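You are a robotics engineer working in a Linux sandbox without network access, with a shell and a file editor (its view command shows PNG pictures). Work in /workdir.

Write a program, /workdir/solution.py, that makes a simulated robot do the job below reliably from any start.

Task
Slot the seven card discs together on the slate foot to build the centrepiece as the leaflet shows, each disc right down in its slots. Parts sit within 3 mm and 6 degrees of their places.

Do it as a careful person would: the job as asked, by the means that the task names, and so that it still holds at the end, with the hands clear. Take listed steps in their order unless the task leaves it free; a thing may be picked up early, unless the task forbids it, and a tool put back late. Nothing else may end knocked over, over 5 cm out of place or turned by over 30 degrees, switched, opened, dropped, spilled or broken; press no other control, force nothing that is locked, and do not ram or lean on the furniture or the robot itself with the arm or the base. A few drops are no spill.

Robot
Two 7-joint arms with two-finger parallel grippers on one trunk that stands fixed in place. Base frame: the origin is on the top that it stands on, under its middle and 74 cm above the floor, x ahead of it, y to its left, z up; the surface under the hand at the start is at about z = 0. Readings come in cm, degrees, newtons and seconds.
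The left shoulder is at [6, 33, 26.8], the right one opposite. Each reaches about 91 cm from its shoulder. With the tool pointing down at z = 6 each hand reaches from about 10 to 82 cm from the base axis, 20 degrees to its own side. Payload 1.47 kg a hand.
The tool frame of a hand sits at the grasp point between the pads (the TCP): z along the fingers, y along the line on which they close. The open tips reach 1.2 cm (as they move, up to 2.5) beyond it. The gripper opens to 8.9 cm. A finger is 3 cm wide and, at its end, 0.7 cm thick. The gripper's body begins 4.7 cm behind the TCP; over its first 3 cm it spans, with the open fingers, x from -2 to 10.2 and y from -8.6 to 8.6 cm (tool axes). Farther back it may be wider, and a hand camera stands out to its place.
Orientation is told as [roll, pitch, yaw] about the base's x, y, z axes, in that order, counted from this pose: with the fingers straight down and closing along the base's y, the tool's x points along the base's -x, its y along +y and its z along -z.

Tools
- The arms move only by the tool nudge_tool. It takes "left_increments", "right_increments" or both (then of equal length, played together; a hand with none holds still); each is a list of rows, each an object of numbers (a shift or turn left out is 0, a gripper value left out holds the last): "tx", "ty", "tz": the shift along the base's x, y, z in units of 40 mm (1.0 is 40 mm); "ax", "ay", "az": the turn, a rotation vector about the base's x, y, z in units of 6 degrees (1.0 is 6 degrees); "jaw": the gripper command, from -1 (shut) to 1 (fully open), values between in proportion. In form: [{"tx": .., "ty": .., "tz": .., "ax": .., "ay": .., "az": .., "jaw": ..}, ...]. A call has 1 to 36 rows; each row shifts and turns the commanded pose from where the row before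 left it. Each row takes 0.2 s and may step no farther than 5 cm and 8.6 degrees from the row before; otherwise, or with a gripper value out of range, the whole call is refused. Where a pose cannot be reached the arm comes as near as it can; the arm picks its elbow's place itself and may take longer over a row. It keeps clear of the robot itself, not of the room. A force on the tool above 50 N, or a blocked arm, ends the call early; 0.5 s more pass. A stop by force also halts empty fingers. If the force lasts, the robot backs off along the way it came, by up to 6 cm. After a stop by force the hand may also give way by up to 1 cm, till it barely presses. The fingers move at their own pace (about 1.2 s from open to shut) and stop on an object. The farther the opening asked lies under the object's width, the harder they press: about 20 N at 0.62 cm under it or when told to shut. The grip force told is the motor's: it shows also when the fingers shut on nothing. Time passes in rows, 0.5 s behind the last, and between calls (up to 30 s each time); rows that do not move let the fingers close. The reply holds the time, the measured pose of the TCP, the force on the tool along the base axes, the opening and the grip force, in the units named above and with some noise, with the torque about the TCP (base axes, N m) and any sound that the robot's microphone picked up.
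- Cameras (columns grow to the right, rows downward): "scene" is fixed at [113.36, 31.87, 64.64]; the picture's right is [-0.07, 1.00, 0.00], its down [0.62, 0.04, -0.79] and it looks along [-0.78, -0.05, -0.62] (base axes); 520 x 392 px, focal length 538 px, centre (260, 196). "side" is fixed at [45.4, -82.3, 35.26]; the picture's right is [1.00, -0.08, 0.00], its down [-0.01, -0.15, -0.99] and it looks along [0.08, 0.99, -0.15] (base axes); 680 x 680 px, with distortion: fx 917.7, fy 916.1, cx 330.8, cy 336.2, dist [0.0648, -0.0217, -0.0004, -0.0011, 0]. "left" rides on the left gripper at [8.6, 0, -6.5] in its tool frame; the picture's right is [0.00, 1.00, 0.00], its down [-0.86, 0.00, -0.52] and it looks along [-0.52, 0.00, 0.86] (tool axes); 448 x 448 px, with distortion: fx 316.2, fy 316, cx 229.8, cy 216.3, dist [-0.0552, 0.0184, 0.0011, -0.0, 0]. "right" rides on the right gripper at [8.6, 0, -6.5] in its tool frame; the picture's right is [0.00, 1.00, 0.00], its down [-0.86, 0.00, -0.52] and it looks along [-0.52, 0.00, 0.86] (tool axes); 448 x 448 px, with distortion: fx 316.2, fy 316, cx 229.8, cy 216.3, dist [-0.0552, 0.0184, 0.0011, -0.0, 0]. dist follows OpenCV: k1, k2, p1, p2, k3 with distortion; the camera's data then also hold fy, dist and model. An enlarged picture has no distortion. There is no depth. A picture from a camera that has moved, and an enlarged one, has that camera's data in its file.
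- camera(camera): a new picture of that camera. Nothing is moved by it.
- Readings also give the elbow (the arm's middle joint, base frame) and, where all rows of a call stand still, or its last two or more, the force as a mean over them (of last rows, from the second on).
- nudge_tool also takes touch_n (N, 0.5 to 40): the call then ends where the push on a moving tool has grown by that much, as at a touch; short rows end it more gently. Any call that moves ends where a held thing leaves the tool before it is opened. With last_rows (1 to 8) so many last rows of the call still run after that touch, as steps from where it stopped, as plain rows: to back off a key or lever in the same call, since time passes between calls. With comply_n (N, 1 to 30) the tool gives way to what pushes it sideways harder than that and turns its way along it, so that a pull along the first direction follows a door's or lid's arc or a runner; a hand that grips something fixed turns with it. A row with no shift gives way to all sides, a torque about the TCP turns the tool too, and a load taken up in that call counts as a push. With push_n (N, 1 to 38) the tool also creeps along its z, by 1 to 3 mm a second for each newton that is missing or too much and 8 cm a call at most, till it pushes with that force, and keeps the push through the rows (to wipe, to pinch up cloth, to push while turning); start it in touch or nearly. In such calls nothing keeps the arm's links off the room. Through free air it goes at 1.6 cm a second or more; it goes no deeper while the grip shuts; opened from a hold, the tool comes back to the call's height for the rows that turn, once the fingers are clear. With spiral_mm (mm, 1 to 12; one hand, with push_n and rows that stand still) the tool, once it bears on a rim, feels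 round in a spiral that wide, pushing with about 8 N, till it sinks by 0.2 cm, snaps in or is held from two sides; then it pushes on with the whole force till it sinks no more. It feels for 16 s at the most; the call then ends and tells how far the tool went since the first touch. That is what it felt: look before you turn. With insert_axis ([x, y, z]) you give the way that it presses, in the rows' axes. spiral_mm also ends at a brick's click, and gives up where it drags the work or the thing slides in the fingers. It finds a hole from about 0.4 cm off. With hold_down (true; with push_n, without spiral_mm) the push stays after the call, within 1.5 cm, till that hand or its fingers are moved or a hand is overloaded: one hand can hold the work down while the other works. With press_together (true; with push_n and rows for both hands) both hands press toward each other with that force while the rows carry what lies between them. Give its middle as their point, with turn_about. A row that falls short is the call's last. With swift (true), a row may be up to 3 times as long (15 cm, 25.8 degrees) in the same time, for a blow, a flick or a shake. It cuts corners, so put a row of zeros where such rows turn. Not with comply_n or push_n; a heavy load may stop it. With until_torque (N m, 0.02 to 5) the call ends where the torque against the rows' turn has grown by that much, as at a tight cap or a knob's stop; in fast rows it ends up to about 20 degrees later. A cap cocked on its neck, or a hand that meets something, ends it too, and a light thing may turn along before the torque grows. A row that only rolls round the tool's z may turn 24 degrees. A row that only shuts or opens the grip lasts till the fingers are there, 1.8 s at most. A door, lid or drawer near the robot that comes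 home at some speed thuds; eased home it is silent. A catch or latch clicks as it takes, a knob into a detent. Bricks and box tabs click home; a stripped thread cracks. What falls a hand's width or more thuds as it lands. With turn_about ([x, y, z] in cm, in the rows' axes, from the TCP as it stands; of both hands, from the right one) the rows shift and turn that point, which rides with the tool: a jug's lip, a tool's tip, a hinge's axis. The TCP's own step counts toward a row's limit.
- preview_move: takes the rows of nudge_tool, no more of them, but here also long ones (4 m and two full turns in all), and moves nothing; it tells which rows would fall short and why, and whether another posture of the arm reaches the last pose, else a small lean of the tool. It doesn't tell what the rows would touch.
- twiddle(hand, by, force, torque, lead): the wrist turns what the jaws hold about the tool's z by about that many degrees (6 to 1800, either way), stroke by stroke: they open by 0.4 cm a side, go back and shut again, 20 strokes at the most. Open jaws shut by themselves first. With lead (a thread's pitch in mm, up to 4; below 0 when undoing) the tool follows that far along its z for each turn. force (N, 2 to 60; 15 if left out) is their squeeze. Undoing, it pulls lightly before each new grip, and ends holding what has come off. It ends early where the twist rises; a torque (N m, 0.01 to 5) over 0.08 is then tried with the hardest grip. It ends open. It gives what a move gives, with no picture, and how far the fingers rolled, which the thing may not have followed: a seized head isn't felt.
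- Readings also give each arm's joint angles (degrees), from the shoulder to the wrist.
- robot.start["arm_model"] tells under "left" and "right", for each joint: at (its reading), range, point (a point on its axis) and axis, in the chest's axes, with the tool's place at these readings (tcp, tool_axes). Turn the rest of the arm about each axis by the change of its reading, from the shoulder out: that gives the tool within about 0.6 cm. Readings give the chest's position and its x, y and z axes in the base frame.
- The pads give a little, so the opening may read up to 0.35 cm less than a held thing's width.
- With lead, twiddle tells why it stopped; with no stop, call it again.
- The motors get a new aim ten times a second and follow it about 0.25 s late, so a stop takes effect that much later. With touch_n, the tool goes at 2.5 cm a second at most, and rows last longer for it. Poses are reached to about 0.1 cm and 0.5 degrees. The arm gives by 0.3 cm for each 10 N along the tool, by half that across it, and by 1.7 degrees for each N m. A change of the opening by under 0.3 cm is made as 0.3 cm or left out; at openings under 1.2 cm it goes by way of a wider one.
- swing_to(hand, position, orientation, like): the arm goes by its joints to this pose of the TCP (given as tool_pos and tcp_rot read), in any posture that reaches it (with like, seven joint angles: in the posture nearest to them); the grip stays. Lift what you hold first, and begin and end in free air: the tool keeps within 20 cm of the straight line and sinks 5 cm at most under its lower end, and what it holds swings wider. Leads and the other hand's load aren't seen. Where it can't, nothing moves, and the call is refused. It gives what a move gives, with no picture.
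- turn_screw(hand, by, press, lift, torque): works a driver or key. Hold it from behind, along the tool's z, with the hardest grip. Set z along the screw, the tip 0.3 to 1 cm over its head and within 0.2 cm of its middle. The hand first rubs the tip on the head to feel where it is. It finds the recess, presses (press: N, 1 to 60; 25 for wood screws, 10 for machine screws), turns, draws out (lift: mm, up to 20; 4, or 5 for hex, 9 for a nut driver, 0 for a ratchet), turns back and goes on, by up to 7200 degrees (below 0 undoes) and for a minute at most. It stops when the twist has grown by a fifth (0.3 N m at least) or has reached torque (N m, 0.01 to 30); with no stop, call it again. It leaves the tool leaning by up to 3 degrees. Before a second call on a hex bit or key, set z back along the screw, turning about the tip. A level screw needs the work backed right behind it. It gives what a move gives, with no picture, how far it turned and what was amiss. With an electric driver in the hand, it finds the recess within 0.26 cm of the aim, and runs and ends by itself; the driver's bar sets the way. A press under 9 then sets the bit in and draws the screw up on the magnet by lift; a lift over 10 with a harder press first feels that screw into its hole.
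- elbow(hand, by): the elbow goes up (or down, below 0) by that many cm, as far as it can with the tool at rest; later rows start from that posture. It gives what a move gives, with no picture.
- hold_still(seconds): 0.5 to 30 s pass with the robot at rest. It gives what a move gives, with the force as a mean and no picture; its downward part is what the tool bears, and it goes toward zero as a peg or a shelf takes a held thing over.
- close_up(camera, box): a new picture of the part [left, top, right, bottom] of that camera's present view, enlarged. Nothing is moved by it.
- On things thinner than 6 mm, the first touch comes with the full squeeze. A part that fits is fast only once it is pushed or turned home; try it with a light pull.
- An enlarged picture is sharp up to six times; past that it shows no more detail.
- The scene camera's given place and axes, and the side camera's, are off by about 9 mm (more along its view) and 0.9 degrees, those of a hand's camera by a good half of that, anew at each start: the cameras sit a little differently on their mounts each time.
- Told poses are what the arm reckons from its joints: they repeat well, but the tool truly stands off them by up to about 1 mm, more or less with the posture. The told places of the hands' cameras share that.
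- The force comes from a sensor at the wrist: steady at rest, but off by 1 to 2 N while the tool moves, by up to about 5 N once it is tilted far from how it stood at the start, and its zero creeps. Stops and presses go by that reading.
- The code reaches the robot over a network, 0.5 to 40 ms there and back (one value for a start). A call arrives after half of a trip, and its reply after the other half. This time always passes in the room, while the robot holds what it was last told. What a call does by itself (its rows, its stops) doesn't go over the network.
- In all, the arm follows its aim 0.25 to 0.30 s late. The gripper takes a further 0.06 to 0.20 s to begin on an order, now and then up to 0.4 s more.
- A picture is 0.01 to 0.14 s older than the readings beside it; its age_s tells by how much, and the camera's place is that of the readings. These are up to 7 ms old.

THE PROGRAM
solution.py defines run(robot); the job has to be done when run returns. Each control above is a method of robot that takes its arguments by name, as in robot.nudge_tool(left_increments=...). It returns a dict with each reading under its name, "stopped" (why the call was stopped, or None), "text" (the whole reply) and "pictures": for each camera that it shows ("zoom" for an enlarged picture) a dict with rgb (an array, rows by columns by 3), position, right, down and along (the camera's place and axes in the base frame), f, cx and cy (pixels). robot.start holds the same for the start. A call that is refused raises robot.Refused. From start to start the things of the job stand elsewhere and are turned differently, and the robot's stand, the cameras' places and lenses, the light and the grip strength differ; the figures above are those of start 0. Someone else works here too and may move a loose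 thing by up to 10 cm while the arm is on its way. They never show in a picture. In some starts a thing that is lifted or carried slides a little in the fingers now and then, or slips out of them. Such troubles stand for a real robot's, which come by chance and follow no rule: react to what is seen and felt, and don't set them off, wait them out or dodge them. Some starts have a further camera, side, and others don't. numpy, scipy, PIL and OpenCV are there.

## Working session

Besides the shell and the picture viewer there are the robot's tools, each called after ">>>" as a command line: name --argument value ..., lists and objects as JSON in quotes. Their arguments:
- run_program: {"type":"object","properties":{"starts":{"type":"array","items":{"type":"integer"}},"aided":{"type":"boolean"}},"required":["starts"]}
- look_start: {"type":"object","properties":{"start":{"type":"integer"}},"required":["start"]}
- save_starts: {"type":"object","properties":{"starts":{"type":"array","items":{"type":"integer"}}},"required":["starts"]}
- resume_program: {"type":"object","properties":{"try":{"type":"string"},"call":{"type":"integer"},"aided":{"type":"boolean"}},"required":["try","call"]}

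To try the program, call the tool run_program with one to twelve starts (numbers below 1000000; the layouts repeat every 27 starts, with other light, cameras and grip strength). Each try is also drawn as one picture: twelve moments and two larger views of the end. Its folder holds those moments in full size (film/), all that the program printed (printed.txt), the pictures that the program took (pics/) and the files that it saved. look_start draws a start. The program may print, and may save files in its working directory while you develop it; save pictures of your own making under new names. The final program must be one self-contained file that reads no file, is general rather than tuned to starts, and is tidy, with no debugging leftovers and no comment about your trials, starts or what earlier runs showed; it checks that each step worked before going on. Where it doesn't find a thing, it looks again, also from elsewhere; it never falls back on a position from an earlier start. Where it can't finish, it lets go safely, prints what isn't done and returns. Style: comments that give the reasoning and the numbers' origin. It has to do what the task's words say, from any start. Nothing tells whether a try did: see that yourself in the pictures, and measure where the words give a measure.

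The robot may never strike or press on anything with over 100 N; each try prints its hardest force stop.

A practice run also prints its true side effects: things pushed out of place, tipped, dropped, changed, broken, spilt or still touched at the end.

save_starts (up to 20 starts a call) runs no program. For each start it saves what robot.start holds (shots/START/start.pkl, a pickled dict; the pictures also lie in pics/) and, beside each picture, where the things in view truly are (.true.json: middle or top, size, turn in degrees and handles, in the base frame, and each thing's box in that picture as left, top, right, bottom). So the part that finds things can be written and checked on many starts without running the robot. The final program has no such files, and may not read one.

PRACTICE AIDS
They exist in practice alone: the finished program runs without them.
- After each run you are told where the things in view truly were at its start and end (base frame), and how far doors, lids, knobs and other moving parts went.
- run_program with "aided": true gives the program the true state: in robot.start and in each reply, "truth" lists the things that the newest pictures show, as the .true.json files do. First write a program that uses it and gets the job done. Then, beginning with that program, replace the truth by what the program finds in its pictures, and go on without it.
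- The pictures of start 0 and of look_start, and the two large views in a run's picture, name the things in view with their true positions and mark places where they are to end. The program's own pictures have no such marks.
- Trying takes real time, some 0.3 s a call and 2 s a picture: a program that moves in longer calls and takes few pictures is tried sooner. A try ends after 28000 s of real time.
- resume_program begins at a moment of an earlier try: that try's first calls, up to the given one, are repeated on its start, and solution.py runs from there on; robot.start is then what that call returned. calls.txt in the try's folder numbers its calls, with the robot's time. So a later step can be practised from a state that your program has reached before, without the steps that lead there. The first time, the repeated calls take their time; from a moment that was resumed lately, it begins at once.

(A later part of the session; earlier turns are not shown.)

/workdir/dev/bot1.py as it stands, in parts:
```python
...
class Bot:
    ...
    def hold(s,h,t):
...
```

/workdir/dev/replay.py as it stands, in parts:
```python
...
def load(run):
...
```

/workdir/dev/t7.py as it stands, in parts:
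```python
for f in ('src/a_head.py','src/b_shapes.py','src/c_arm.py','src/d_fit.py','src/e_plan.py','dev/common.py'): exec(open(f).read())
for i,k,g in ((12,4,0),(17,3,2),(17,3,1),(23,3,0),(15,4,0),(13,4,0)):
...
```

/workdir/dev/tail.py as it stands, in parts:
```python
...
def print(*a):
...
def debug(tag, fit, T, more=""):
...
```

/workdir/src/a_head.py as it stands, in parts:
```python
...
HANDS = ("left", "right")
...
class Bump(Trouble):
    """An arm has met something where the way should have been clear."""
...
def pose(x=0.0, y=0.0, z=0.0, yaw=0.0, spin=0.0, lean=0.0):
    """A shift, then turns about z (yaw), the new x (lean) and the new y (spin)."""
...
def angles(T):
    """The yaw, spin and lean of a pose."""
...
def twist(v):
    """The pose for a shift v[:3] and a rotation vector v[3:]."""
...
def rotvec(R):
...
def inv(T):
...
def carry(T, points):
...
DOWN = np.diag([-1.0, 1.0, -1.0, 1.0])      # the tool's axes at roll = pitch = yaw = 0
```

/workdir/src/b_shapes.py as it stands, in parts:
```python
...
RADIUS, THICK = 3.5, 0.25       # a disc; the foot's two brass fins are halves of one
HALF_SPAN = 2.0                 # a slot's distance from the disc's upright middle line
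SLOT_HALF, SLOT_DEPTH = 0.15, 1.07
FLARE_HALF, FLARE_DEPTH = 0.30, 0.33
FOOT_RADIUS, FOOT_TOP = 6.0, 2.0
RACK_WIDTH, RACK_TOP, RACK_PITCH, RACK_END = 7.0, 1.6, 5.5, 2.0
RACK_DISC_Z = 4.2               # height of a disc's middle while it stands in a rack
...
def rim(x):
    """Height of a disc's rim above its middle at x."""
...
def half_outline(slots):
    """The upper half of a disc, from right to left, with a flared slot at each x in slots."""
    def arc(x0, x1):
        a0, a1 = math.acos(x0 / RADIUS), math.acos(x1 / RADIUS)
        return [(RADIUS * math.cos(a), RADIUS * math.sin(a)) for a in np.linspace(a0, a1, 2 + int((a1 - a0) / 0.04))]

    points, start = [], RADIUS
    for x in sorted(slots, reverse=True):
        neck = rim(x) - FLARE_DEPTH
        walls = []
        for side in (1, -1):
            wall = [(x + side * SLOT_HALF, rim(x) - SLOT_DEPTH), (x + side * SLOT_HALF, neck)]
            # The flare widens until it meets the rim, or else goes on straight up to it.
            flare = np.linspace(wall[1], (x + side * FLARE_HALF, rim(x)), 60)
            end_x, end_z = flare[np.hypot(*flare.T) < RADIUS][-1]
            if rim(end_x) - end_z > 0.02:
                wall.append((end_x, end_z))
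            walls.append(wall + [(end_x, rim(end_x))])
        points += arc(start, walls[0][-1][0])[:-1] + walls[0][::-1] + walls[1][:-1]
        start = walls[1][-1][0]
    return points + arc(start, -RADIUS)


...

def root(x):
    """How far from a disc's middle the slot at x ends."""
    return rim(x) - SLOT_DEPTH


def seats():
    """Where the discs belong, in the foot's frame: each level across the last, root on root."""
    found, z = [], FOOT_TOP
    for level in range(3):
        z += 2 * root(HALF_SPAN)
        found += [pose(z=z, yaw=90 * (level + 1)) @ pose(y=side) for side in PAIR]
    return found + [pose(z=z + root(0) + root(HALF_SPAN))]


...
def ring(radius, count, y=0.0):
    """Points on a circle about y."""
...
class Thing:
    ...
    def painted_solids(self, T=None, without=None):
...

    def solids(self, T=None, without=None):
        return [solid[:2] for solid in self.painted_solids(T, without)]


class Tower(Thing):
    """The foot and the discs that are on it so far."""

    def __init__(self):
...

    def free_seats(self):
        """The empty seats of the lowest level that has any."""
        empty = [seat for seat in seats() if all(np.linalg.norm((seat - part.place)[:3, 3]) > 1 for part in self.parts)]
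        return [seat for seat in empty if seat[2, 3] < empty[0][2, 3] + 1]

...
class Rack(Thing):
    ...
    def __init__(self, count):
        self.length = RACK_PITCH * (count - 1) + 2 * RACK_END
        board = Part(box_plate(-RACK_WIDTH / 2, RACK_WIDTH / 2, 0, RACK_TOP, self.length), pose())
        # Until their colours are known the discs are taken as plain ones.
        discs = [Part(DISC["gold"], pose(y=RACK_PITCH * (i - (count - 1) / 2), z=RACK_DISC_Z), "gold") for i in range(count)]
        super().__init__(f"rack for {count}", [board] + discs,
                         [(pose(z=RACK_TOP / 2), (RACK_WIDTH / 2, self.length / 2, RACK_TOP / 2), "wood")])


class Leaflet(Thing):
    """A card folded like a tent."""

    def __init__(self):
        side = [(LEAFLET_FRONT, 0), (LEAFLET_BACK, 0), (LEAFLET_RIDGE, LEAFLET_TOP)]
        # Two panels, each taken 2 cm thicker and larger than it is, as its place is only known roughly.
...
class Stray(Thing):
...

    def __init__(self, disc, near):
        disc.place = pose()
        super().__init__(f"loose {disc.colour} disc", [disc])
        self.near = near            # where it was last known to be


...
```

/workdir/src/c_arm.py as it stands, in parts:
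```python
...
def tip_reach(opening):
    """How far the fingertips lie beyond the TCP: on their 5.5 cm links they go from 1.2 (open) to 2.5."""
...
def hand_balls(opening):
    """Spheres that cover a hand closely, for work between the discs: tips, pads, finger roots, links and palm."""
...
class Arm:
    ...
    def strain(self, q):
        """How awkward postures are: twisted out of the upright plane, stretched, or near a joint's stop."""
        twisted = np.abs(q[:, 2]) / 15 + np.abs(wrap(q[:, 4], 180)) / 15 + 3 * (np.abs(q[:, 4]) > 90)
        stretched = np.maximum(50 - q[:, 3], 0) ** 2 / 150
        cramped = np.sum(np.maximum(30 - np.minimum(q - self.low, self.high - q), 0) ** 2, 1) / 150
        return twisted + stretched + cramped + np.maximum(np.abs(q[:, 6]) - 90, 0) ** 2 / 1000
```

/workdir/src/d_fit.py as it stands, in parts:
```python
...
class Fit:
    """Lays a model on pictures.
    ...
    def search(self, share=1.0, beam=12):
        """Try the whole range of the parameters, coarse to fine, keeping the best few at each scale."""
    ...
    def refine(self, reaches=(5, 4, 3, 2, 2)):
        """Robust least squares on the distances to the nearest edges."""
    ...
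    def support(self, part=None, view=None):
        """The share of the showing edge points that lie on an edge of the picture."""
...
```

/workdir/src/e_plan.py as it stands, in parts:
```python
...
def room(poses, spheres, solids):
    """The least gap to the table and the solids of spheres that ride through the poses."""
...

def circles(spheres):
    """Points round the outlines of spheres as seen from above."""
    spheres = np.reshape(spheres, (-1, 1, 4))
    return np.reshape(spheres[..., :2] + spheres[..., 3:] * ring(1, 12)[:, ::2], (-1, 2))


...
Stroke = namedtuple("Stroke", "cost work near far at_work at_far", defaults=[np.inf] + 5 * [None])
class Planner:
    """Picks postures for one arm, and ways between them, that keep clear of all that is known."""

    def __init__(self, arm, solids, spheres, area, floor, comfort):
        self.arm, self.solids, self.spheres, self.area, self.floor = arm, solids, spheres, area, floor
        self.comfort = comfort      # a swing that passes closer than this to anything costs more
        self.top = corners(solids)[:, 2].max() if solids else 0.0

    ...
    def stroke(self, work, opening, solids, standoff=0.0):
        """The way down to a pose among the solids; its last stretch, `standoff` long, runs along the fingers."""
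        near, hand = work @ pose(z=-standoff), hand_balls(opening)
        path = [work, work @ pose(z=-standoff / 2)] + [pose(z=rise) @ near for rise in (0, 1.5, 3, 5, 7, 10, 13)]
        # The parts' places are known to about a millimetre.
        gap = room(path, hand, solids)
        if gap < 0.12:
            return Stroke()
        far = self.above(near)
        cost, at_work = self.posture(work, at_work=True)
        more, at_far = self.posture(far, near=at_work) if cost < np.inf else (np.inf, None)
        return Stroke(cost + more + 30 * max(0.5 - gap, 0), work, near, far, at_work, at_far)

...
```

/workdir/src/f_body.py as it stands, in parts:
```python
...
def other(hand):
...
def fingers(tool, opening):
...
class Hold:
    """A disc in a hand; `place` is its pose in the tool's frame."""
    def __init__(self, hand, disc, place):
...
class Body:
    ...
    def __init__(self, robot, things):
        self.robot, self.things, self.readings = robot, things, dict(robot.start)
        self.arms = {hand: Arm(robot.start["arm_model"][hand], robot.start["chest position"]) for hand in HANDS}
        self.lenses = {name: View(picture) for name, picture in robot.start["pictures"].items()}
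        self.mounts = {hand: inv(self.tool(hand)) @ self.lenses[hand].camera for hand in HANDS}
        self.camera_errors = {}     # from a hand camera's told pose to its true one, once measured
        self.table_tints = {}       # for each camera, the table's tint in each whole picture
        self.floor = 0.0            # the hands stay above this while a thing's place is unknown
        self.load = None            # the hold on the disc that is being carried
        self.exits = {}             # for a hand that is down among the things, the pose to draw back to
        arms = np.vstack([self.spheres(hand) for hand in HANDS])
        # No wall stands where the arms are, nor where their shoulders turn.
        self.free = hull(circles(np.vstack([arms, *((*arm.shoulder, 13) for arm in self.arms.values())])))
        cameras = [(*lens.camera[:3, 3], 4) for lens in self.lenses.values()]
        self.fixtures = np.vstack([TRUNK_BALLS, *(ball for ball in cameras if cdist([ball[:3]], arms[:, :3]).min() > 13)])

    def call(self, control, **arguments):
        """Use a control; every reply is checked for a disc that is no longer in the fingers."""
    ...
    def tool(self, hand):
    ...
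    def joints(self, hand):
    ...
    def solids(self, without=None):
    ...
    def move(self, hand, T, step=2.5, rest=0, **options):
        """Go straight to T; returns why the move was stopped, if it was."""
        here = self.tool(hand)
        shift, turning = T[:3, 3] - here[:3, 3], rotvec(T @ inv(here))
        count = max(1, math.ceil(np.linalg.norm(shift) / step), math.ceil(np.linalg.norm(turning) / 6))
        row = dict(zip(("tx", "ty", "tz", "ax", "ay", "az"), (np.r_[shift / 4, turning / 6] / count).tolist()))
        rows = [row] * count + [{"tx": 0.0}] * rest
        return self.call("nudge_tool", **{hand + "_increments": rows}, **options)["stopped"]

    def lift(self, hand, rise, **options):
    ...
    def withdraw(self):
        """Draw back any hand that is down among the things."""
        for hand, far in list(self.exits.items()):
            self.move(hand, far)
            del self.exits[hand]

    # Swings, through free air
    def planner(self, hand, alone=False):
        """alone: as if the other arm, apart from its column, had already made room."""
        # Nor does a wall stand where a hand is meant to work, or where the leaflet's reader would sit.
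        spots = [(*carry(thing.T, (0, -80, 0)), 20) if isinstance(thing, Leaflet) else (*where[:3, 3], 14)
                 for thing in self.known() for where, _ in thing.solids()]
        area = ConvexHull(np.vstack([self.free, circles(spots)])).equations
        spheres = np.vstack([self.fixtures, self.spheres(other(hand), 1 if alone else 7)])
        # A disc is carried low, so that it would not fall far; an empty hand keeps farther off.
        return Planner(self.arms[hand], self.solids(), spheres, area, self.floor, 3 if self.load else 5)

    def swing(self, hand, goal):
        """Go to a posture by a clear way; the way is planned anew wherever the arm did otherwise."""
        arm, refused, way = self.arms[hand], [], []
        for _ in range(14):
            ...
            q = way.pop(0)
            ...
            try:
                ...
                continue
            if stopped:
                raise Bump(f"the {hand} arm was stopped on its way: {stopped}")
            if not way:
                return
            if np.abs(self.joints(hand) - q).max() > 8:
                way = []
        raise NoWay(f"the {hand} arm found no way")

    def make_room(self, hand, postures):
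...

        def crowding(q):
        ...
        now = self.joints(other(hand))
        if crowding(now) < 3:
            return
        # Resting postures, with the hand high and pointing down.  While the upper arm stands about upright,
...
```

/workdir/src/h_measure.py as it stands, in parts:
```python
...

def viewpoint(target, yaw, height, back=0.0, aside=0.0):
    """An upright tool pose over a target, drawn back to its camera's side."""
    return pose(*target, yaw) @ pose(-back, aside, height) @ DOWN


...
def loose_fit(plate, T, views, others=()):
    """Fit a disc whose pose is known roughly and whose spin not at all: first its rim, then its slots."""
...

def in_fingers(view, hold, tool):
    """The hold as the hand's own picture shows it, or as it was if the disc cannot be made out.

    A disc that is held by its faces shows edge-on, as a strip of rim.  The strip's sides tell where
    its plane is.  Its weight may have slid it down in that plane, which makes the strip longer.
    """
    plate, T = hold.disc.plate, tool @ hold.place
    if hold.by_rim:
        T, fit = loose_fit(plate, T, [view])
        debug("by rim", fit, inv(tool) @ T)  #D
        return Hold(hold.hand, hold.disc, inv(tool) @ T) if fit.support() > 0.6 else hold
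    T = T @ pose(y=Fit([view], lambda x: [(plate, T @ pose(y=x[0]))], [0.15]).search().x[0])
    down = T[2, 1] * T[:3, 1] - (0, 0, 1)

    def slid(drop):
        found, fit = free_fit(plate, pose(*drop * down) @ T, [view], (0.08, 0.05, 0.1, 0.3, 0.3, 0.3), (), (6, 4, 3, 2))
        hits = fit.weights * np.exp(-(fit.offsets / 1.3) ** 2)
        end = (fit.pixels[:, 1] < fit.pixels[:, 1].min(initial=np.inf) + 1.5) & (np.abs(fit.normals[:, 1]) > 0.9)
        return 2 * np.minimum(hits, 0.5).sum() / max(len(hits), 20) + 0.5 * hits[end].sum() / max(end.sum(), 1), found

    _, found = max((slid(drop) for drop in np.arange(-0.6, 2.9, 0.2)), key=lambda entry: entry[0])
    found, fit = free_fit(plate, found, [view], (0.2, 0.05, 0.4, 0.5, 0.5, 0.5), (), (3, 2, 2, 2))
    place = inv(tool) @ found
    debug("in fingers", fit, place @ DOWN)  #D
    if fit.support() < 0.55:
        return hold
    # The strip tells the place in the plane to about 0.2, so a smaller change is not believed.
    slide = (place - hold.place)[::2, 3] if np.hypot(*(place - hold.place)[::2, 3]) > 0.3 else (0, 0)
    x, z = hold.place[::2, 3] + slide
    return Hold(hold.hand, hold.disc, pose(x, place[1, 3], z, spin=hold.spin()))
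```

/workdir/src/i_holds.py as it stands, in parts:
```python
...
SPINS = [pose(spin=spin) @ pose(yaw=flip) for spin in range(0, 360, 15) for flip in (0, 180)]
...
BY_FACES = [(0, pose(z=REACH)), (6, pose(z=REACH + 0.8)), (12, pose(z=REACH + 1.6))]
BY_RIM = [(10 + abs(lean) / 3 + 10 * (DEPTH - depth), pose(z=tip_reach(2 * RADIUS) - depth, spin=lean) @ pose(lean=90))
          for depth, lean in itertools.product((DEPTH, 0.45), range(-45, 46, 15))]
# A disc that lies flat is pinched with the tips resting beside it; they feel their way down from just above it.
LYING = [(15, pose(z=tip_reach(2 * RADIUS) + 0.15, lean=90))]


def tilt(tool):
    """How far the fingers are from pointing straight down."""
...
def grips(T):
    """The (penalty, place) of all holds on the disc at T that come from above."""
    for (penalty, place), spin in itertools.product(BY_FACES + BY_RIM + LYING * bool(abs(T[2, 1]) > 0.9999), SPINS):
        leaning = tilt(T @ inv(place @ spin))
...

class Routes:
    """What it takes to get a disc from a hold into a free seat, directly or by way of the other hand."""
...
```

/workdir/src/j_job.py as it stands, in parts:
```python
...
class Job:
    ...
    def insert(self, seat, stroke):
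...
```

```bash
cd /workdir && for r in "350 359" "384 391" "416 422" "440 446" "468 475" "496 512"; do python3 dev/calls.py 020 $r | cut -c1-250; echo; done
```

```text
350 449.5 nudge_tool right d[ 0.04 -0.03 -4.5 ] jaw at [31.22, 16.66, 2.17] [-0.5, 0.1, -114.9] w7.64 g0.1 F[0.1, 0.0, 0.2]   
351 450.6 nudge_tool right d[-0.03 -0.04 -0.  ] jaw at [31.15, 16.63, 2.16] [0.2, -0.2, -114.9] w7.64 g0.1 F[0.1, -0.3, 0.2]   
352 452.1 nudge_tool right d[ 0.   -0.   -0.95] jaw at [31.16, 16.66, 1.71] [0.1, -0.2, -114.9] w7.64 g0.4 F[0.1, -0.2, 0.8]  stopped in row 4 (right hand): the force on the tool changed by as much as was asked; the  
353 453.4 nudge_tool right d[0 0 0] jaw0.5056179775280898 at [31.18, 16.71, 1.91] [0.0, -0.3, -114.8] w7.0 g17.7 F[-0.2, -0.3, 3.8]   
354 454.8 nudge_tool right d[0.  1.5 0.4] jaw at [31.14, 18.1, 2.01] [0.5, -0.2, -114.8] w7.0 g17.7 F[-0.1, -0.2, 0.1]   
355 456.3 nudge_tool right d[ 0.04  0.11 10.9 ] jaw at [31.23, 18.19, 12.94] [0.0, -0.3, -114.8] w7.0 g17.7 F[0.0, 0.2, 0.1]   
356 457.4 hold_still    
357 None close_up right   
358 463.6 nudge_tool left d[0 0 0] jaw-0.4606741573033708 at [48.27, 44.17, 42.5] [0.0, 0.1, -165.2] w2.44 g0.0 F[-0.4, 0.4, -0.1]  stopped in row 1 (right hand): the held thing left the tool; the commanded pose is now the 
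359 464.9 swing_to right -> [ 43.85 -11.13  42.46] like [30. -5.  0. 90.  0. 95.  0.] at [31.26, 18.2, 13.07] [0.1, -0.2, -114.9] w6.72 g0.0 F[0.6, -0.3, 1.2] [ 61.  25.   3. 100.  -2.  55.  -0.] stopped (right hand): the held thing left the tool; th

384 507.4 nudge_tool right d[-0.   -0.   -0.95] jaw at [29.63, 18.87, 1.67] [0.0, -0.1, -129.7] w7.72 g0.1 F[0.3, -0.1, 0.6]  stopped in row 5 (right hand): the force on the tool changed by as much as was asked; the  
385 508.7 nudge_tool right d[0 0 0] jaw0.5056179775280898 at [29.65, 18.9, 1.91] [0.0, 0.2, -129.8] w7.0 g16.9 F[0.7, -0.4, 3.4]   
386 510.2 nudge_tool right d[0. 0. 2.] jaw at [29.57, 18.8, 3.68] [0.0, 0.1, -129.7] w7.0 g16.4 F[0.0, -0.5, 0.0]   
387 511.8 nudge_tool right d[ 0.08  0.1  10.23] jaw at [29.64, 18.94, 13.89] [0.0, 0.4, -129.7] w7.0 g16.9 F[-0.2, -0.2, 0.0]   
388 512.9 hold_still    
389 None close_up right   
390 518.8 nudge_tool left d[0 0 0] jaw-0.4606741573033708 at [49.71, 32.99, 42.5] [0.0, 0.0, -180.0] w2.44 g0.1 F[-0.7, 0.2, -0.1]   
391 520.8 swing_to right -> [41.81 16.76 20.72] like [38. 27.  1. 94. 52. 68. 96.] at [34.7, 16.79, 15.0] [10.8, -17.3, 163.9] w6.16 g0.3 F[5.2, -4.1, 0.7] [55. 38. -0. 75. 13. 83. 66.] stopped (right hand): the held thing left the tool; the commande

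416 555.8 nudge_tool right d[ 0.   -0.   -0.95] jaw at [33.06, 16.63, 1.66] [0.1, 0.0, -132.0] w7.72 g0.3 F[0.1, -0.5, 1.1]  stopped in row 5 (right hand): the force on the tool changed by as much as was asked; the  
417 557.1 nudge_tool right d[0 0 0] jaw0.5056179775280898 at [33.01, 16.67, 1.93] [0.0, 0.1, -132.2] w7.0 g17.6 F[-1.2, -0.3, 4.2]   
418 558.6 nudge_tool right d[0. 0. 2.] jaw at [33.01, 16.54, 3.63] [0.0, 0.0, -132.2] w7.0 g17.4 F[0.2, -0.1, 0.0]   
419 559.8 nudge_tool right d[0.   0.13 7.3 ] jaw at [33.0, 16.64, 10.95] [0.0, 0.3, -132.2] w7.0 g16.9 F[0.2, -0.4, 0.0]   
420 560.8 hold_still    
421 None close_up right   
422 566.1 nudge_tool left d[0 0 0] jaw-0.4606741573033708 at [48.2, 44.19, 42.46] [-0.1, 0.0, -164.9] w2.44 g0.1 F[-0.5, 0.1, -0.1]  stopped in row 1 (right hand): the held thing left the tool; the commanded pose is now the 

440 596.1 hold_still    
441 None close_up right   
442 598.6 nudge_tool right d[-0.01 -0.01 -4.56] jaw at [32.61, 17.22, 2.1] [0.0, 0.1, -142.9] w7.72 g0.0 F[-0.1, -0.4, 0.4]   
443 600.0 nudge_tool right d[ 0.    0.   -0.95] jaw at [32.61, 17.24, 1.66] [0.0, 0.1, -142.9] w7.72 g0.3 F[0.1, -0.8, 0.8]  stopped in row 5 (right hand): the force on the tool changed by as much as was asked; the  
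444 601.4 nudge_tool right d[0 0 0] jaw0.5056179775280898 at [32.64, 17.3, 1.93] [0.0, 0.3, -142.9] w7.0 g17.0 F[1.0, 0.0, 3.2]   
445 602.9 nudge_tool right d[0. 0. 2.] jaw at [32.57, 17.22, 3.7] [0.0, 0.1, -142.9] w7.0 g17.7 F[0.1, -0.6, 0.1]   
446 604.1 nudge_tool right d[0.07 0.08 7.23] jaw at [32.61, 17.32, 10.89] [-0.1, 0.4, -142.9] w6.64 g0.1 F[0.2, -0.4, 0.1]  stopped in row 3 (right hand): the held thing left the tool; the commanded pose is now the 

468 635.4 nudge_tool right d[-0.    0.   -0.95] jaw at [32.58, 17.24, 1.68] [0.0, 0.0, -142.9] w7.64 g0.7 F[0.0, -0.2, 0.8]  stopped in row 5 (right hand): the force on the tool changed by as much as was asked; the  
469 636.7 nudge_tool right d[0 0 0] jaw0.5056179775280898 at [32.6, 17.28, 1.92] [0.0, 0.3, -143.0] w7.0 g18.0 F[0.8, 0.4, 3.2]   
470 638.2 nudge_tool right d[0. 0. 2.] jaw at [32.52, 17.26, 3.72] [0.0, 0.1, -143.0] w7.0 g17.6 F[0.0, -0.4, 0.1]   
471 639.4 nudge_tool right d[0.08 0.02 7.2 ] jaw at [32.57, 17.25, 10.82] [0.0, 0.0, -142.9] w7.0 g17.6 F[-0.1, -0.7, -0.2]   
472 640.5 hold_still    
473 None close_up right   
474 646.8 nudge_tool left d[0 0 0] jaw-0.4606741573033708 at [49.7, 33.02, 42.48] [0.0, 0.1, 180.0] w2.44 g0.1 F[-0.6, 0.2, 0.0]   
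475 648.5 swing_to right -> [36.45 15.33 24.25] like [ 59.  19.  -0. 145.   4. -61.  -2.] at [35.47, 21.15, 10.92] [0.4, 20.3, -135.4] w6.72 g0.0 F[-0.3, -0.3, -0.8] [ 70.  25.  -8. 111.  -8.  25.  26.] stopped (right hand): the held thing left the t

496 677.7 nudge_tool right d[ 0.19  0.04 -4.53] jaw at [36.84, 21.11, 2.26] [1.1, -2.9, -5.0] w7.72 g0.0 F[-0.3, -0.4, 0.0]   
497 678.5 nudge_tool right d[0. 0. 0.] jaw at [36.83, 21.11, 2.27] [1.1, -2.9, -5.0] w7.72 g0.0 F[0.0, -0.3, 0.0]   
498 679.4 nudge_tool right d[0 0 0] jaw0.5056179775280898 at [36.84, 21.11, 2.32] [1.1, -2.8, -5.0] w6.96 g17.5 F[-0.1, 0.0, 0.2]   
499 680.9 nudge_tool right d[0. 0. 2.] jaw at [36.86, 21.09, 4.28] [1.1, -2.9, -5.0] w6.96 g17.5 F[0.0, -0.3, -0.1]   
500 682.3 nudge_tool right d[-0.02  0.02  8.04] jaw at [36.8, 21.09, 12.29] [1.1, -2.8, -5.0] w6.96 g17.1 F[0.0, -0.3, -0.3]   
501 683.3 hold_still    
502 None close_up right   
503 689.3 nudge_tool left d[0 0 0] jaw-0.4606741573033708 at [48.25, 44.3, 42.43] [-0.1, 0.1, -165.1] w2.44 g0.0 F[-0.9, 0.4, -0.1]   
504 691.2 swing_to right -> [39.87 25.48 19.78] like [ 59.  22.   0. 108.  -4.  14. -59.] at [39.89, 25.51, 19.78] [32.9, 14.7, -53.2] w6.96 g17.9 F[0.1, -0.1, -1.2] [ 60.  22.   0. 108.  -4.  14. -59.]  
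505 694.5 swing_to right -> [33.03 15.5  22.41] like [ 58.  29.   0. 145.  -6. -78.  20.] at [33.1, 15.47, 22.44] [-75.5, 70.5, 167.3] w6.96 g17.5 F[0.5, 0.3, -2.4] [ -6.  81.  81. 146.  -0. -75. -59.]  
506 695.8 swing_to left -> [36.55 20.5  36.03] like [  9. -22.  -1. 118.  18.  94. -18.] at [36.45, 20.43, 36.01] [20.4, -3.8, 153.6] w2.44 g0.1 F[-1.0, 0.3, -0.3] [  9. -22.  -0. 118.  18.  94. -17.]  
507 696.9 hold_still    
508 None close_up right   
509 700.6 nudge_tool left d[-1.45 -1.91 -6.11] jaw at [35.12, 18.55, 29.95] [20.5, -3.3, 153.4] w2.44 g0.0 F[-0.9, 0.1, 0.2]   
510 703.4 nudge_tool left d[-1.15 -1.5  -5.22] jaw at [33.97, 17.07, 24.69] [20.3, -3.7, 153.4] w2.44 g0.0 F[-0.9, 0.7, -0.2]   
511 704.7 nudge_tool left d[0 0 0] jaw-1.0 at [33.96, 17.09, 24.64] [20.4, -3.7, 153.3] w0.24 g20.5 F[-0.9, 0.8, -0.4]   
512 705.9 nudge_tool right d[0 0 0] jaw0.9550561797752806 at [33.06, 15.49, 22.39] [-75.6, 70.5, 167.3] w8.72 g0.1 F[0.6, 0.2, -2.5]   
```

```bash
cd /workdir && grep -n "by rim\|Setback\|stray\|measure" runs/020*/full.txt | sed -n 5,60p | cut -c1-170; grep -l "Setback" runs/*/full.txt runs/*/printed.txt 2>/dev/null; grep -h "slipped" runs/01*/printed.txt | sort | uniq -c
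```

```text
71:   STOPPED 117 nudge_tool stopped in row 3 (left hand): the held thing left the tool; the commanded pose is now the measured one
72:Setback: a pink disc has slipped out of the fingers
81:[34] stray [27.08 10.1   3.42] [-114.2 -166.6   57.3] support [0.82, 1.0] 509 [ 0.49 -0.22  0.84]
90:[40] measure [27.1  10.07  3.46] [-114.2 -166.6   57.7] support [1.0] 211 [-0.02  0.05  0.   -0.31  0.   -0.1 ]
91:[41] measure [27.04 10.08  3.4 ] [-114.5 -166.5   58.2] support [1.0, 0.97] 473 [-0.01 -0.08 -0.02 -0.55 -0.06  0.02]
93:[42] by rim [-0.05 -0.08  0.96] [ -80.9 -154.8  -75.1] support [0.91] 312 
96:[43] by rim [-0.04 -0.06  0.96] [ -81.2 -155.2  -75.1] support [0.95] 312 
127:Setback: a pink disc was set down
138:[64] stray [32.53 19.41  3.51] [179.8   5.4  -0.2] support [0.9, 0.9] 631 [-0. -1. -0.]
141:[65] measure [32.51 19.41  3.53] [179.9   5.3  -0.1] support [0.98] 282 [ 0.02  0.01  0.03  0.07 -0.02  0.04]
142:[66] measure [32.51 19.4   3.55] [179.9   5.4  -0.1] support [0.98, 0.93] 558 [-0.    0.01  0.02 -0.04  0.04  0.02]
173:Setback: a pink disc was set down
182:[86] stray [31.2  16.64  0.12] [41.8 98.3 89.7] support [0.83, 0.91] 678 [-0.  0.  1.]
185:[87] measure [31.19 16.67  0.13] [ -68.3 -151.6   89.8] support [0.97] 335 [0.03 0.01 0.02 0.17 0.01 0.36]
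186:[88] measure [31.19 16.62  0.17] [148.6  -8.5  89.8] support [0.84, 0.94] 674 [-0.03  0.04 -0.04 -0.4   0.08 -0.08]
188:[89] by rim [-0.05 -0.02  1.8 ] [ 84.8 159.8 -89.7] support [0.94] 320 
190:   STOPPED 358 nudge_tool stopped in row 1 (right hand): the held thing left the tool; the commanded pose is now the measured one
191:Setback: a pink disc has slipped out of the fingers
193:   STOPPED 359 swing_to stopped (right hand): the held thing left the tool; the commanded pose is now the measured one
195:Setback: the right arm was stopped on its way: stopped (right hand): the held thing left the tool; the commanded pose is now the measured one
205:[93] stray [29.6  18.86  0.17] [ 127.3 -167.1   89.8] support [0.99, 0.86] 674 [-0. -0.  1.]
208:[94] measure [29.61 18.87  0.14] [-63.6  23.9  89.7] support [0.98] 331 [ 0.   -0.03 -0.01 -0.49  0.05 -0.17]
209:[95] measure [29.59 18.84  0.17] [156.2 164.2  89.7] support [0.9, 0.92] 660 [-0.    0.03  0.04  0.55 -0.    0.04]
211:[96] by rim [-0.13 -0.02  1.79] [ -38.1 -128.1  -89.9] support [0.88] 312 
213:   STOPPED 391 swing_to stopped (right hand): the held thing left the tool; the commanded pose is now the measured one
215:Setback: a pink disc has slipped out of the fingers
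224:[100] stray [33.04 16.6   0.15] [-124.8 -142.4   89.8] support [0.88, 0.76] 683 [ 0. -0.  1.]
227:[101] measure [33.06 16.62  0.16] [-146.3 -120.8   90. ] support [0.95] 334 [ 0.02  0.01  0.02 -0.14  0.02 -0.09]
228:[102] measure [33.06 16.58  0.18] [154.2 -61.4  89.7] support [0.92, 0.92] 669 [-0.03  0.02  0.   -0.15 -0.05  0.22]
230:[103] by rim [-0.02 -0.02  1.79] [ 44.2  89.  -89.9] support [0.89] 316 
232:   STOPPED 422 nudge_tool stopped in row 1 (right hand): the held thing left the tool; the commanded pose is now the measured one
233:Setback: a pink disc has slipped out of the fingers
242:[107] stray [32.57 17.2   0.14] [-134.8 -128.    89.9] support [0.99, 0.86] 676 [ 0. -0.  1.]
245:[108] measure [32.59 17.23  0.14] [-49.9 147.1  89.8] support [0.97] 334 [ 0.03 -0.01  0.02  0.08 -0.01 -0.22]
246:[109] measure [32.58 17.23  0.17] [148.7 -51.5  89.8] support [0.99, 0.91] 665 [-0.    0.03 -0.01 -0.32  0.02  0.3 ]
247:   STOPPED 446 nudge_tool stopped in row 3 (right hand): the held thing left the tool; the commanded pose is now the measured one
248:Setback: a pink disc has slipped out of the fingers
257:[113] stray [32.53 17.23  0.11] [-52.4 -30.4  89.8] support [0.9, 0.84] 691 [0. 0. 1.]
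260:[114] measure [32.54 17.22  0.15] [-23.  -59.7  89.8] support [0.98] 333 [ 0.01  0.04 -0.01  0.08  0.06  0.07]
261:[115] measure [32.54 17.21  0.18] [143.9 133.5  89.8] support [0.98, 0.91] 662 [ 0.01  0.03  0.    0.28  0.05 -0.36]
263:[116] by rim [-0.08 -0.04  1.79] [ -14.2 -133.9  -89.9] support [0.9] 316 
265:   STOPPED 475 swing_to stopped (right hand): the held thing left the tool; the commanded pose is now the measured one
267:Setback: a pink disc has slipped out of the fingers
276:[120] stray [36.89 21.14  1.23] [  88.3 -168.4   72.3] support [0.93, 0.99] 672 [-0.3   0.01  0.95]
279:[121] measure [36.87 21.18  1.26] [  88.4 -168.5   72.2] support [0.99] 301 [-0.03  0.03  0.    0.15 -0.05  0.  ]
280:[122] measure [36.86 21.12  1.23] [  88.3 -168.4   72.2] support [0.63, 0.98] 615 [ 0.05 -0.02  0.02 -0.01 -0.02  0.04]
282:[123] by rim [-0.02  0.06  0.87] [-105.1  178.4  -74.2] support [0.93] 309 
286:[124] by rim [-0.12 -0.01  0.85] [-105.1  178.5  -74.4] support [0.94] 304 
302:[133] measure [66.52 24.54  4.27] [26.6 -1.7  0. ] support [0.97] 259 [-0.    0.01 -0.01  0.02 -1.74  0.09]
304:[134] measure [66.52 24.55  4.27] [26.4 -1.7 -0. ] support [0.96, 0.95] 501 [-0.    0.   -0.   -0.03  0.01 -0.13]
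318:Setback: the foot is not where it was
339:[152] measure [25.24 11.57  4.26] [65.1 -2.2 -6.3] support [0.9] 234 [-0.11  0.26  0.01 -6.28 -2.23  0.09]
341:[153] measure [25.22 11.57  4.23] [65.1 -2.2 -6.5] support [0.9, 0.83] 475 [-0.01  0.02 -0.03 -0.18  0.04  0.02]
357:[162] measure [63.95 29.53  4.24] [26.3 -2.4  0. ] support [0.96] 239 [-0.13 -0.01  0.03  0.02 -2.35 -0.11]
359:[163] measure [63.95 29.46  4.14] [26.1 -2.4  0.1] support [0.97, 0.98] 365 [-0.04 -0.06 -0.09  0.09 -0.07 -0.15]
375:[172] measure [35.6   6.72  4.26] [64.7 -1.9  0. ] support [0.91] 261 [-0.13 -0.13  0.19  0.04 -1.94  0.05]
runs/018_start1/full.txt
runs/020_start3/full.txt
runs/018_start1/printed.txt
runs/020_start3/printed.txt
      2     raise Trouble("the disc has slipped out of the fingers")
      2 <run_path>.Trouble: the disc has slipped out of the fingers
      1 TROUBLE the disc has slipped out of the fingers 133.1
      1 TROUBLE the disc has slipped out of the fingers 328.8
```

```bash
cd /workdir && cp -r src /workdir/dev/src_020 && python3 - <<'EOF'
import re
def sub(f, a, b, n=1):
    s=open(f).read()
    assert s.count(a)>=1, (f, a)
    assert n!=1 or s.count(a)==1, (f, a, s.count(a))
    open(f,'w').write(s.replace(a,b))

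# ---- shapes
f='src/b_shapes.py'
sub(f,'''SLOT_HALF, SLOT_DEPTH = 0.15, 1.07
''','''ROOTS = {HALF_SPAN: 1.8, 0.0: 2.2}      # how far from the disc's level middle line a slot ends, by its place
SLOT_HALF = 0.15
''')
sub(f,'''            wall = [(x + side * SLOT_HALF, rim(x) - SLOT_DEPTH), (x + side * SLOT_HALF, neck)]''',
      '''            wall = [(x + side * SLOT_HALF, ROOTS[abs(x)]), (x + side * SLOT_HALF, neck)]''')
sub(f,'''def root(x):
    """How far from a disc's middle the slot at x ends."""
    return rim(x) - SLOT_DEPTH


''','')
sub(f,"z += 2 * root(HALF_SPAN)","z += 2 * ROOTS[HALF_SPAN]")
sub(f,"pose(z=z + root(0) + root(HALF_SPAN))","pose(z=z + ROOTS[0] + ROOTS[HALF_SPAN])")
sub(f,'''    def solids(self, T=None, without=None):
        return [solid[:2] for solid in self.painted_solids(T, without)]
''','''    def solids(self, T=None, without=None):
        return [solid[:2] for solid in self.painted_solids(T, without)]

    def ledges(self):
        """Poses along its low edges that a disc can lean on, with x pointing outwards."""
        return []
''')
sub(f,'''    def free_seats(self):''','''    def ledges(self):
        return [self.T @ pose(yaw=yaw) @ pose(FOOT_RADIUS, 0, FOOT_TOP) for yaw in range(0, 360, 20)]

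    def free_seats(self):''')
sub(f,'''(RACK_WIDTH / 2, self.length / 2, RACK_TOP / 2), "wood")])
''','''(RACK_WIDTH / 2, self.length / 2, RACK_TOP / 2), "wood")])

    def ledges(self):
        span = self.length / 2 - RACK_END - RACK_PITCH / 2
        half = [pose(RACK_WIDTH / 2, y, RACK_TOP) for y in np.arange(-span, span + 1, RACK_PITCH / 2)]
        half.append(pose(0, self.length / 2, RACK_TOP, 90))
        return [self.T @ pose(yaw=yaw) @ ledge for yaw in (0, 180) for ledge in half]
''')
sub(f,'''    def __init__(self, disc, near):
        disc.place = pose()
        super().__init__(f"loose {disc.colour} disc", [disc])
        self.near = near            # where it was last known to be
''','''    def __init__(self, disc, near, T=None):
        disc.place = pose()
        super().__init__(f"loose {disc.colour} disc", [disc])
        self.near, self.T = near, T     # near: where it was last known to be
''')

# ---- arm
f='src/c_arm.py'
sub(f,'''        """How awkward postures are: twisted out of the upright plane, stretched, or near a joint's stop."""''',
      '''        """How awkward postures are: twisted out of the upright plane, stretched, or near a joint's stop.

        A hand that is folded back meets the forearm from about -50 degrees of joint 6 on.
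        """''')
sub(f,'''        stretched = np.maximum(50 - q[:, 3], 0) ** 2 / 150
''','''        stretched = np.maximum(50 - q[:, 3], 0) ** 2 / 150 + np.maximum(-15 - q[:, 5], 0) ** 2 / 15
''')

# ---- planner
f='src/e_plan.py'
sub(f,'''def circles(spheres):''','''def glide(*poses):
    """Poses about 1 cm and 5 degrees apart along straight moves through the given ones."""
    found = []
    for a, b in zip(poses, poses[1:]):
        step = np.r_[b[:3, 3] - a[:3, 3], rotvec(b @ inv(a))]
        for share in np.linspace(0, 1, 2 + int(np.abs(step / (1, 1, 1, 5, 5, 5)).max())):
            found.append(pose(*a[:3, 3]) @ twist(share * step) @ pose(*-a[:3, 3]) @ a)
    return found


def circles(spheres):''')
sub(f,'''    def __init__(self, arm, solids, spheres, area, floor, comfort):''','''    def __init__(self, arm, solids, spheres, area, floor, comfort, failed):''')
sub(f,'''        self.top = corners''','''        self.failed = failed        # poses at which this hand's work has come to nothing
        self.top = corners''')
sub(f,'''        return Stroke(cost + more + 30 * max(0.5 - gap, 0), work, near, far, at_work, at_far)''',
'''        cost += more + 30 * max(0.5 - gap, 0) + 25 * sum(np.linalg.norm(work - there) < 1.5 for there in self.failed)
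        return Stroke(cost, work, near, far, at_work, at_far)''')

# ---- body
f='src/f_body.py'
sub(f,'''        arms = np.vstack([self.spheres(hand) for hand in HANDS])
''','''        self.failed = []            # (hand, pose) of strokes that came to nothing
        arms = np.vstack([self.spheres(hand) for hand in HANDS])
''')
sub(f,'''        return self.call("nudge_tool", **{hand + "_increments": rows}, **options)["stopped"]
''','''        return self.call("nudge_tool", **{hand + "_increments": rows}, **options)["stopped"]
''')
sub(f,'''            self.move(hand, far)
            del self.exits[hand]
''','''            # A disc that has just been lost can end a move once more.
            if self.move(hand, far):
                self.move(hand, far)
            del self.exits[hand]
''')
sub(f,'''        """alone: as if the other arm, apart from its column, had already made room."""''',
      '''        """alone: as if the other arm, apart from its column, had already made room, unless it is at work."""''')
sub(f,'''        spheres = np.vstack([self.fixtures, self.spheres(other(hand), 1 if alone else 7)])
''','''        spheres = self.spheres(other(hand), 1 if alone and other(hand) not in self.exits else 7)
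        if other(hand) in self.exits:
            back = (self.exits[other(hand)] - self.tool(other(hand)))[:3, 3]
            spheres = np.vstack([spheres, spheres[self.arms[other(hand)].link >= 4] + (*back, 0)])
''')
sub(f,'''        return Planner(self.arms[hand], self.solids(), spheres, area, self.floor, 3 if self.load else 5)''',
'''        comfort = 3 if self.load and self.load.hand == hand else 5
        return Planner(self.arms[hand], self.solids(), np.vstack([self.fixtures, spheres]), area, self.floor, comfort,
                       [there for used, there in self.failed if used == hand])''')
sub(f,'''            if stopped:
                raise Bump(f"the {hand} arm was stopped on its way: {stopped}")
            if not way:
                return
            if np.abs(self.joints(hand) - q).max() > 8:
                way = []
''','''            if stopped and "left the tool" not in stopped:
                raise Bump(f"the {hand} arm was stopped on its way: {stopped}")
            if not way and not stopped:
                return
            if stopped or np.abs(self.joints(hand) - q).max() > 8:
                way = []
''')
sub(f,'''        if crowding(now) < 3:
            return''','''        if crowding(now) < 3 or other(hand) in self.exits:
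            return''')

# ---- measuring
f='src/h_measure.py'
sub(f,'''def viewpoint(target, yaw, height, back=0.0, aside=0.0):
    """An upright tool pose over a target, drawn back to its camera's side."""
    return pose(*target, yaw) @ pose(-back, aside, height) @ DOWN
''','''def viewpoint(target, yaw, height, back=0.0, aside=0.0, slant=0.0):
    """A tool pose over a target, drawn back to its camera's side and slanted that way about the target."""
    return pose(*target, yaw, -slant) @ pose(-back, aside, height) @ DOWN
''')
s=open(f).read()
s=s[:s.index('def in_fingers(')]+'''def in_fingers(view, hold, tool):
    """The hold as the hand's own picture shows it, or as it was if the disc cannot be made out.

    A disc that is held by its faces shows edge-on, which only tells where its plane is.
    """
    plate, T = hold.disc.plate, tool @ hold.place
    if hold.by_rim:
        found, fit = loose_fit(plate, T, [view])
    else:
        fit = Fit([view], lambda x: [(plate, T @ pose(y=x[0]))], [0.15]).search().refine()
        found = T @ pose(y=fit.x[0])
    debug("in fingers", fit, inv(tool) @ found)  #D
    return Hold(hold.hand, hold.disc, inv(tool) @ found) if fit.support() > 0.55 else hold


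def in_plane(view, hold, tool, others):
    """The hold as a picture of the disc's face shows it, or None if the disc cannot be made out.

    Its weight may have slid it down in its plane by as much as the fingers overlap it.
    """
    T = tool @ hold.place
    T = pose(*T[2, 1] * T[:3, 1] - (0, 0, 1)) @ T

    def slid(x):
        return [(hold.disc.plate, T @ pose(x[0], 0, x[1], spin=x[2]))]

    fit = Fit([view], slid, (2.3, 2.3, 5), others + fingers(tool, THICK)).search().search(0.25).refine()
    debug("in plane", fit, inv(tool) @ slid(fit.x)[0][1])  #D
    return Hold(hold.hand, hold.disc, inv(tool) @ slid(fit.x)[0][1]) if fit.support() > 0.6 else None
'''
open(f,'w').write(s)

# ---- holds
f='src/i_holds.py'
sub(f,'''# A disc that lies flat is pinched with the tips resting beside it; they feel their way down from just above it.
LYING = [(15, pose(z=tip_reach(2 * RADIUS) + 0.15, lean=90))]
''','''OVERLAP = 1.4           # a disc is leant this far over an edge: the fingers, 1.5 each side of its middle, then miss the edge
''')
sub(f,'''itertools.product(BY_FACES + BY_RIM + LYING * bool(abs(T[2, 1]) > 0.9999), SPINS)''','''itertools.product(BY_FACES + BY_RIM, SPINS)''')
sub(f,'''class Routes:''','''def proppings(T, ledges):
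    """Ways to lean the disc that lies flat at T on a ledge: (penalty, the tool's poses from the pinch on)."""
    reach = tip_reach(2 * RADIUS)
    for ledge, flip in itertools.product(ledges, (0, 180)):
        slope = math.degrees(math.asin(ledge[2, 3] / (2 * RADIUS - OVERLAP)))
        end = pose(z=0.3) @ ledge @ pose(spin=slope) @ pose(RADIUS - OVERLAP, 0, reach, flip) @ DOWN
        before = pose(*(OVERLAP + 0.5) * ledge[:3, 0]) @ end
        # The way is just above the table, or else over the discs in the racks.
        for turned, rise in itertools.product((0, -30, 30, -60, 60, -90, 90), (0, RACK_DISC_Z + RADIUS + 1)):
            start = viewpoint((*T[:2, 3], 0), angles(ledge)[0] + flip + turned, reach + 0.3)
            path = [start, pose(z=rise) @ start, pose(z=rise) @ before, before, end] if rise else [start, before, end]
            yield math.dist(start[:3, 3], before[:3, 3]) + abs(turned) / 5 + 5 * rise, path


class Routes:''')
sub(f,'''def tilt(tool):''','''def with_disc(hold):
    """Spheres that cover a hand and the rim of the disc that it holds."""
    return np.vstack([hand_balls(hold.width), np.insert(carry(hold.place, ring(RADIUS - 0.1, 66)), 3, 0.17, axis=1)])


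def tilt(tool):''')
EOF
python3 - <<'EOF'
import pickle
st=pickle.load(open('/workdir/shots/0/start.pkl','rb'))
print(st['arm_model']['right']['range'])
EOF
python3 dev/calls.py 020 117 119; python3 - <<'EOF'
import pickle,glob
st,L=pickle.load(open('/workdir/runs/020_start3/log.pkl','rb'))
for i in (116,117,357,358,359,390,391,421,422,423,445,446,474,475): print(i+1,L[i][0],L[i][2].get('stopped'), '|', L[i][2]['text'][-200:].replace('\n',' ') if i in (116,357) else '')
EOF
```

```text
[[-175.0, 175.0], [-116.0, 118.0], [-175.0, 175.0], [-3.0, 181.0], [-175.0, 175.0], [-95.0, 178.0], [-175.0, 175.0]]
117 149.7 nudge_tool left d[ 0.01 -0.02  7.04] jaw at [29.81, 9.4, 16.01] [-0.1, -1.6, 64.4] w0.0 g19.5 F[0.0, 0.1, 0.2]  stopped in row 3 (left hand): the held thing left the tool; the commanded pose is now the  
118 150.4 nudge_tool left d[ 0.02  0.   -0.12] jaw at [29.81, 9.41, 15.88] [0.1, -1.6, 64.4] w0.0 g18.7 F[0.0, 0.3, 0.1]   
119 152.0 swing_to right -> [ 40.72 -23.68  42.14] like [ 15. -20.   0. 105.   0.  95.   0.] at [40.76, -23.72, 42.12] [0.0, 0.0, -165.0] w1.76 g0.1 F[-0.1, -0.2, 0.1] [ 15. -20.   0. 105.   0.  95.  -0.]  
117 nudge_tool stopped in row 3 (left hand): the held thing left the tool; the commanded pose is now the measured one | est position: [-0.01, 0.01, 26.8] chest axes: [[1.0, 0.0, 0.0], [0.0, 1.0, 0.0], [0.0, 0.0, 1.0]] stopped in row 3 (left hand): the held thing left the tool; the commanded pose is now the measured one
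118 nudge_tool None | 
358 nudge_tool stopped in row 1 (right hand): the held thing left the tool; the commanded pose is now the measured one | st position: [-0.01, 0.01, 26.8] chest axes: [[1.0, 0.0, 0.0], [0.0, 1.0, 0.0], [0.0, 0.0, 1.0]] stopped in row 1 (right hand): the held thing left the tool; the commanded pose is now the measured one
359 swing_to stopped (right hand): the held thing left the tool; the commanded pose is now the measured one | 
360 nudge_tool None | 
391 swing_to stopped (right hand): the held thing left the tool; the commanded pose is now the measured one | 
392 swing_to None | 
422 nudge_tool stopped in row 1 (right hand): the held thing left the tool; the commanded pose is now the measured one | 
423 swing_to None | 
424 swing_to None | 
446 nudge_tool stopped in row 3 (right hand): the held thing left the tool; the commanded pose is now the measured one | 
447 nudge_tool None | 
475 swing_to stopped (right hand): the held thing left the tool; the commanded pose is now the measured one | 
476 swing_to None | 
```

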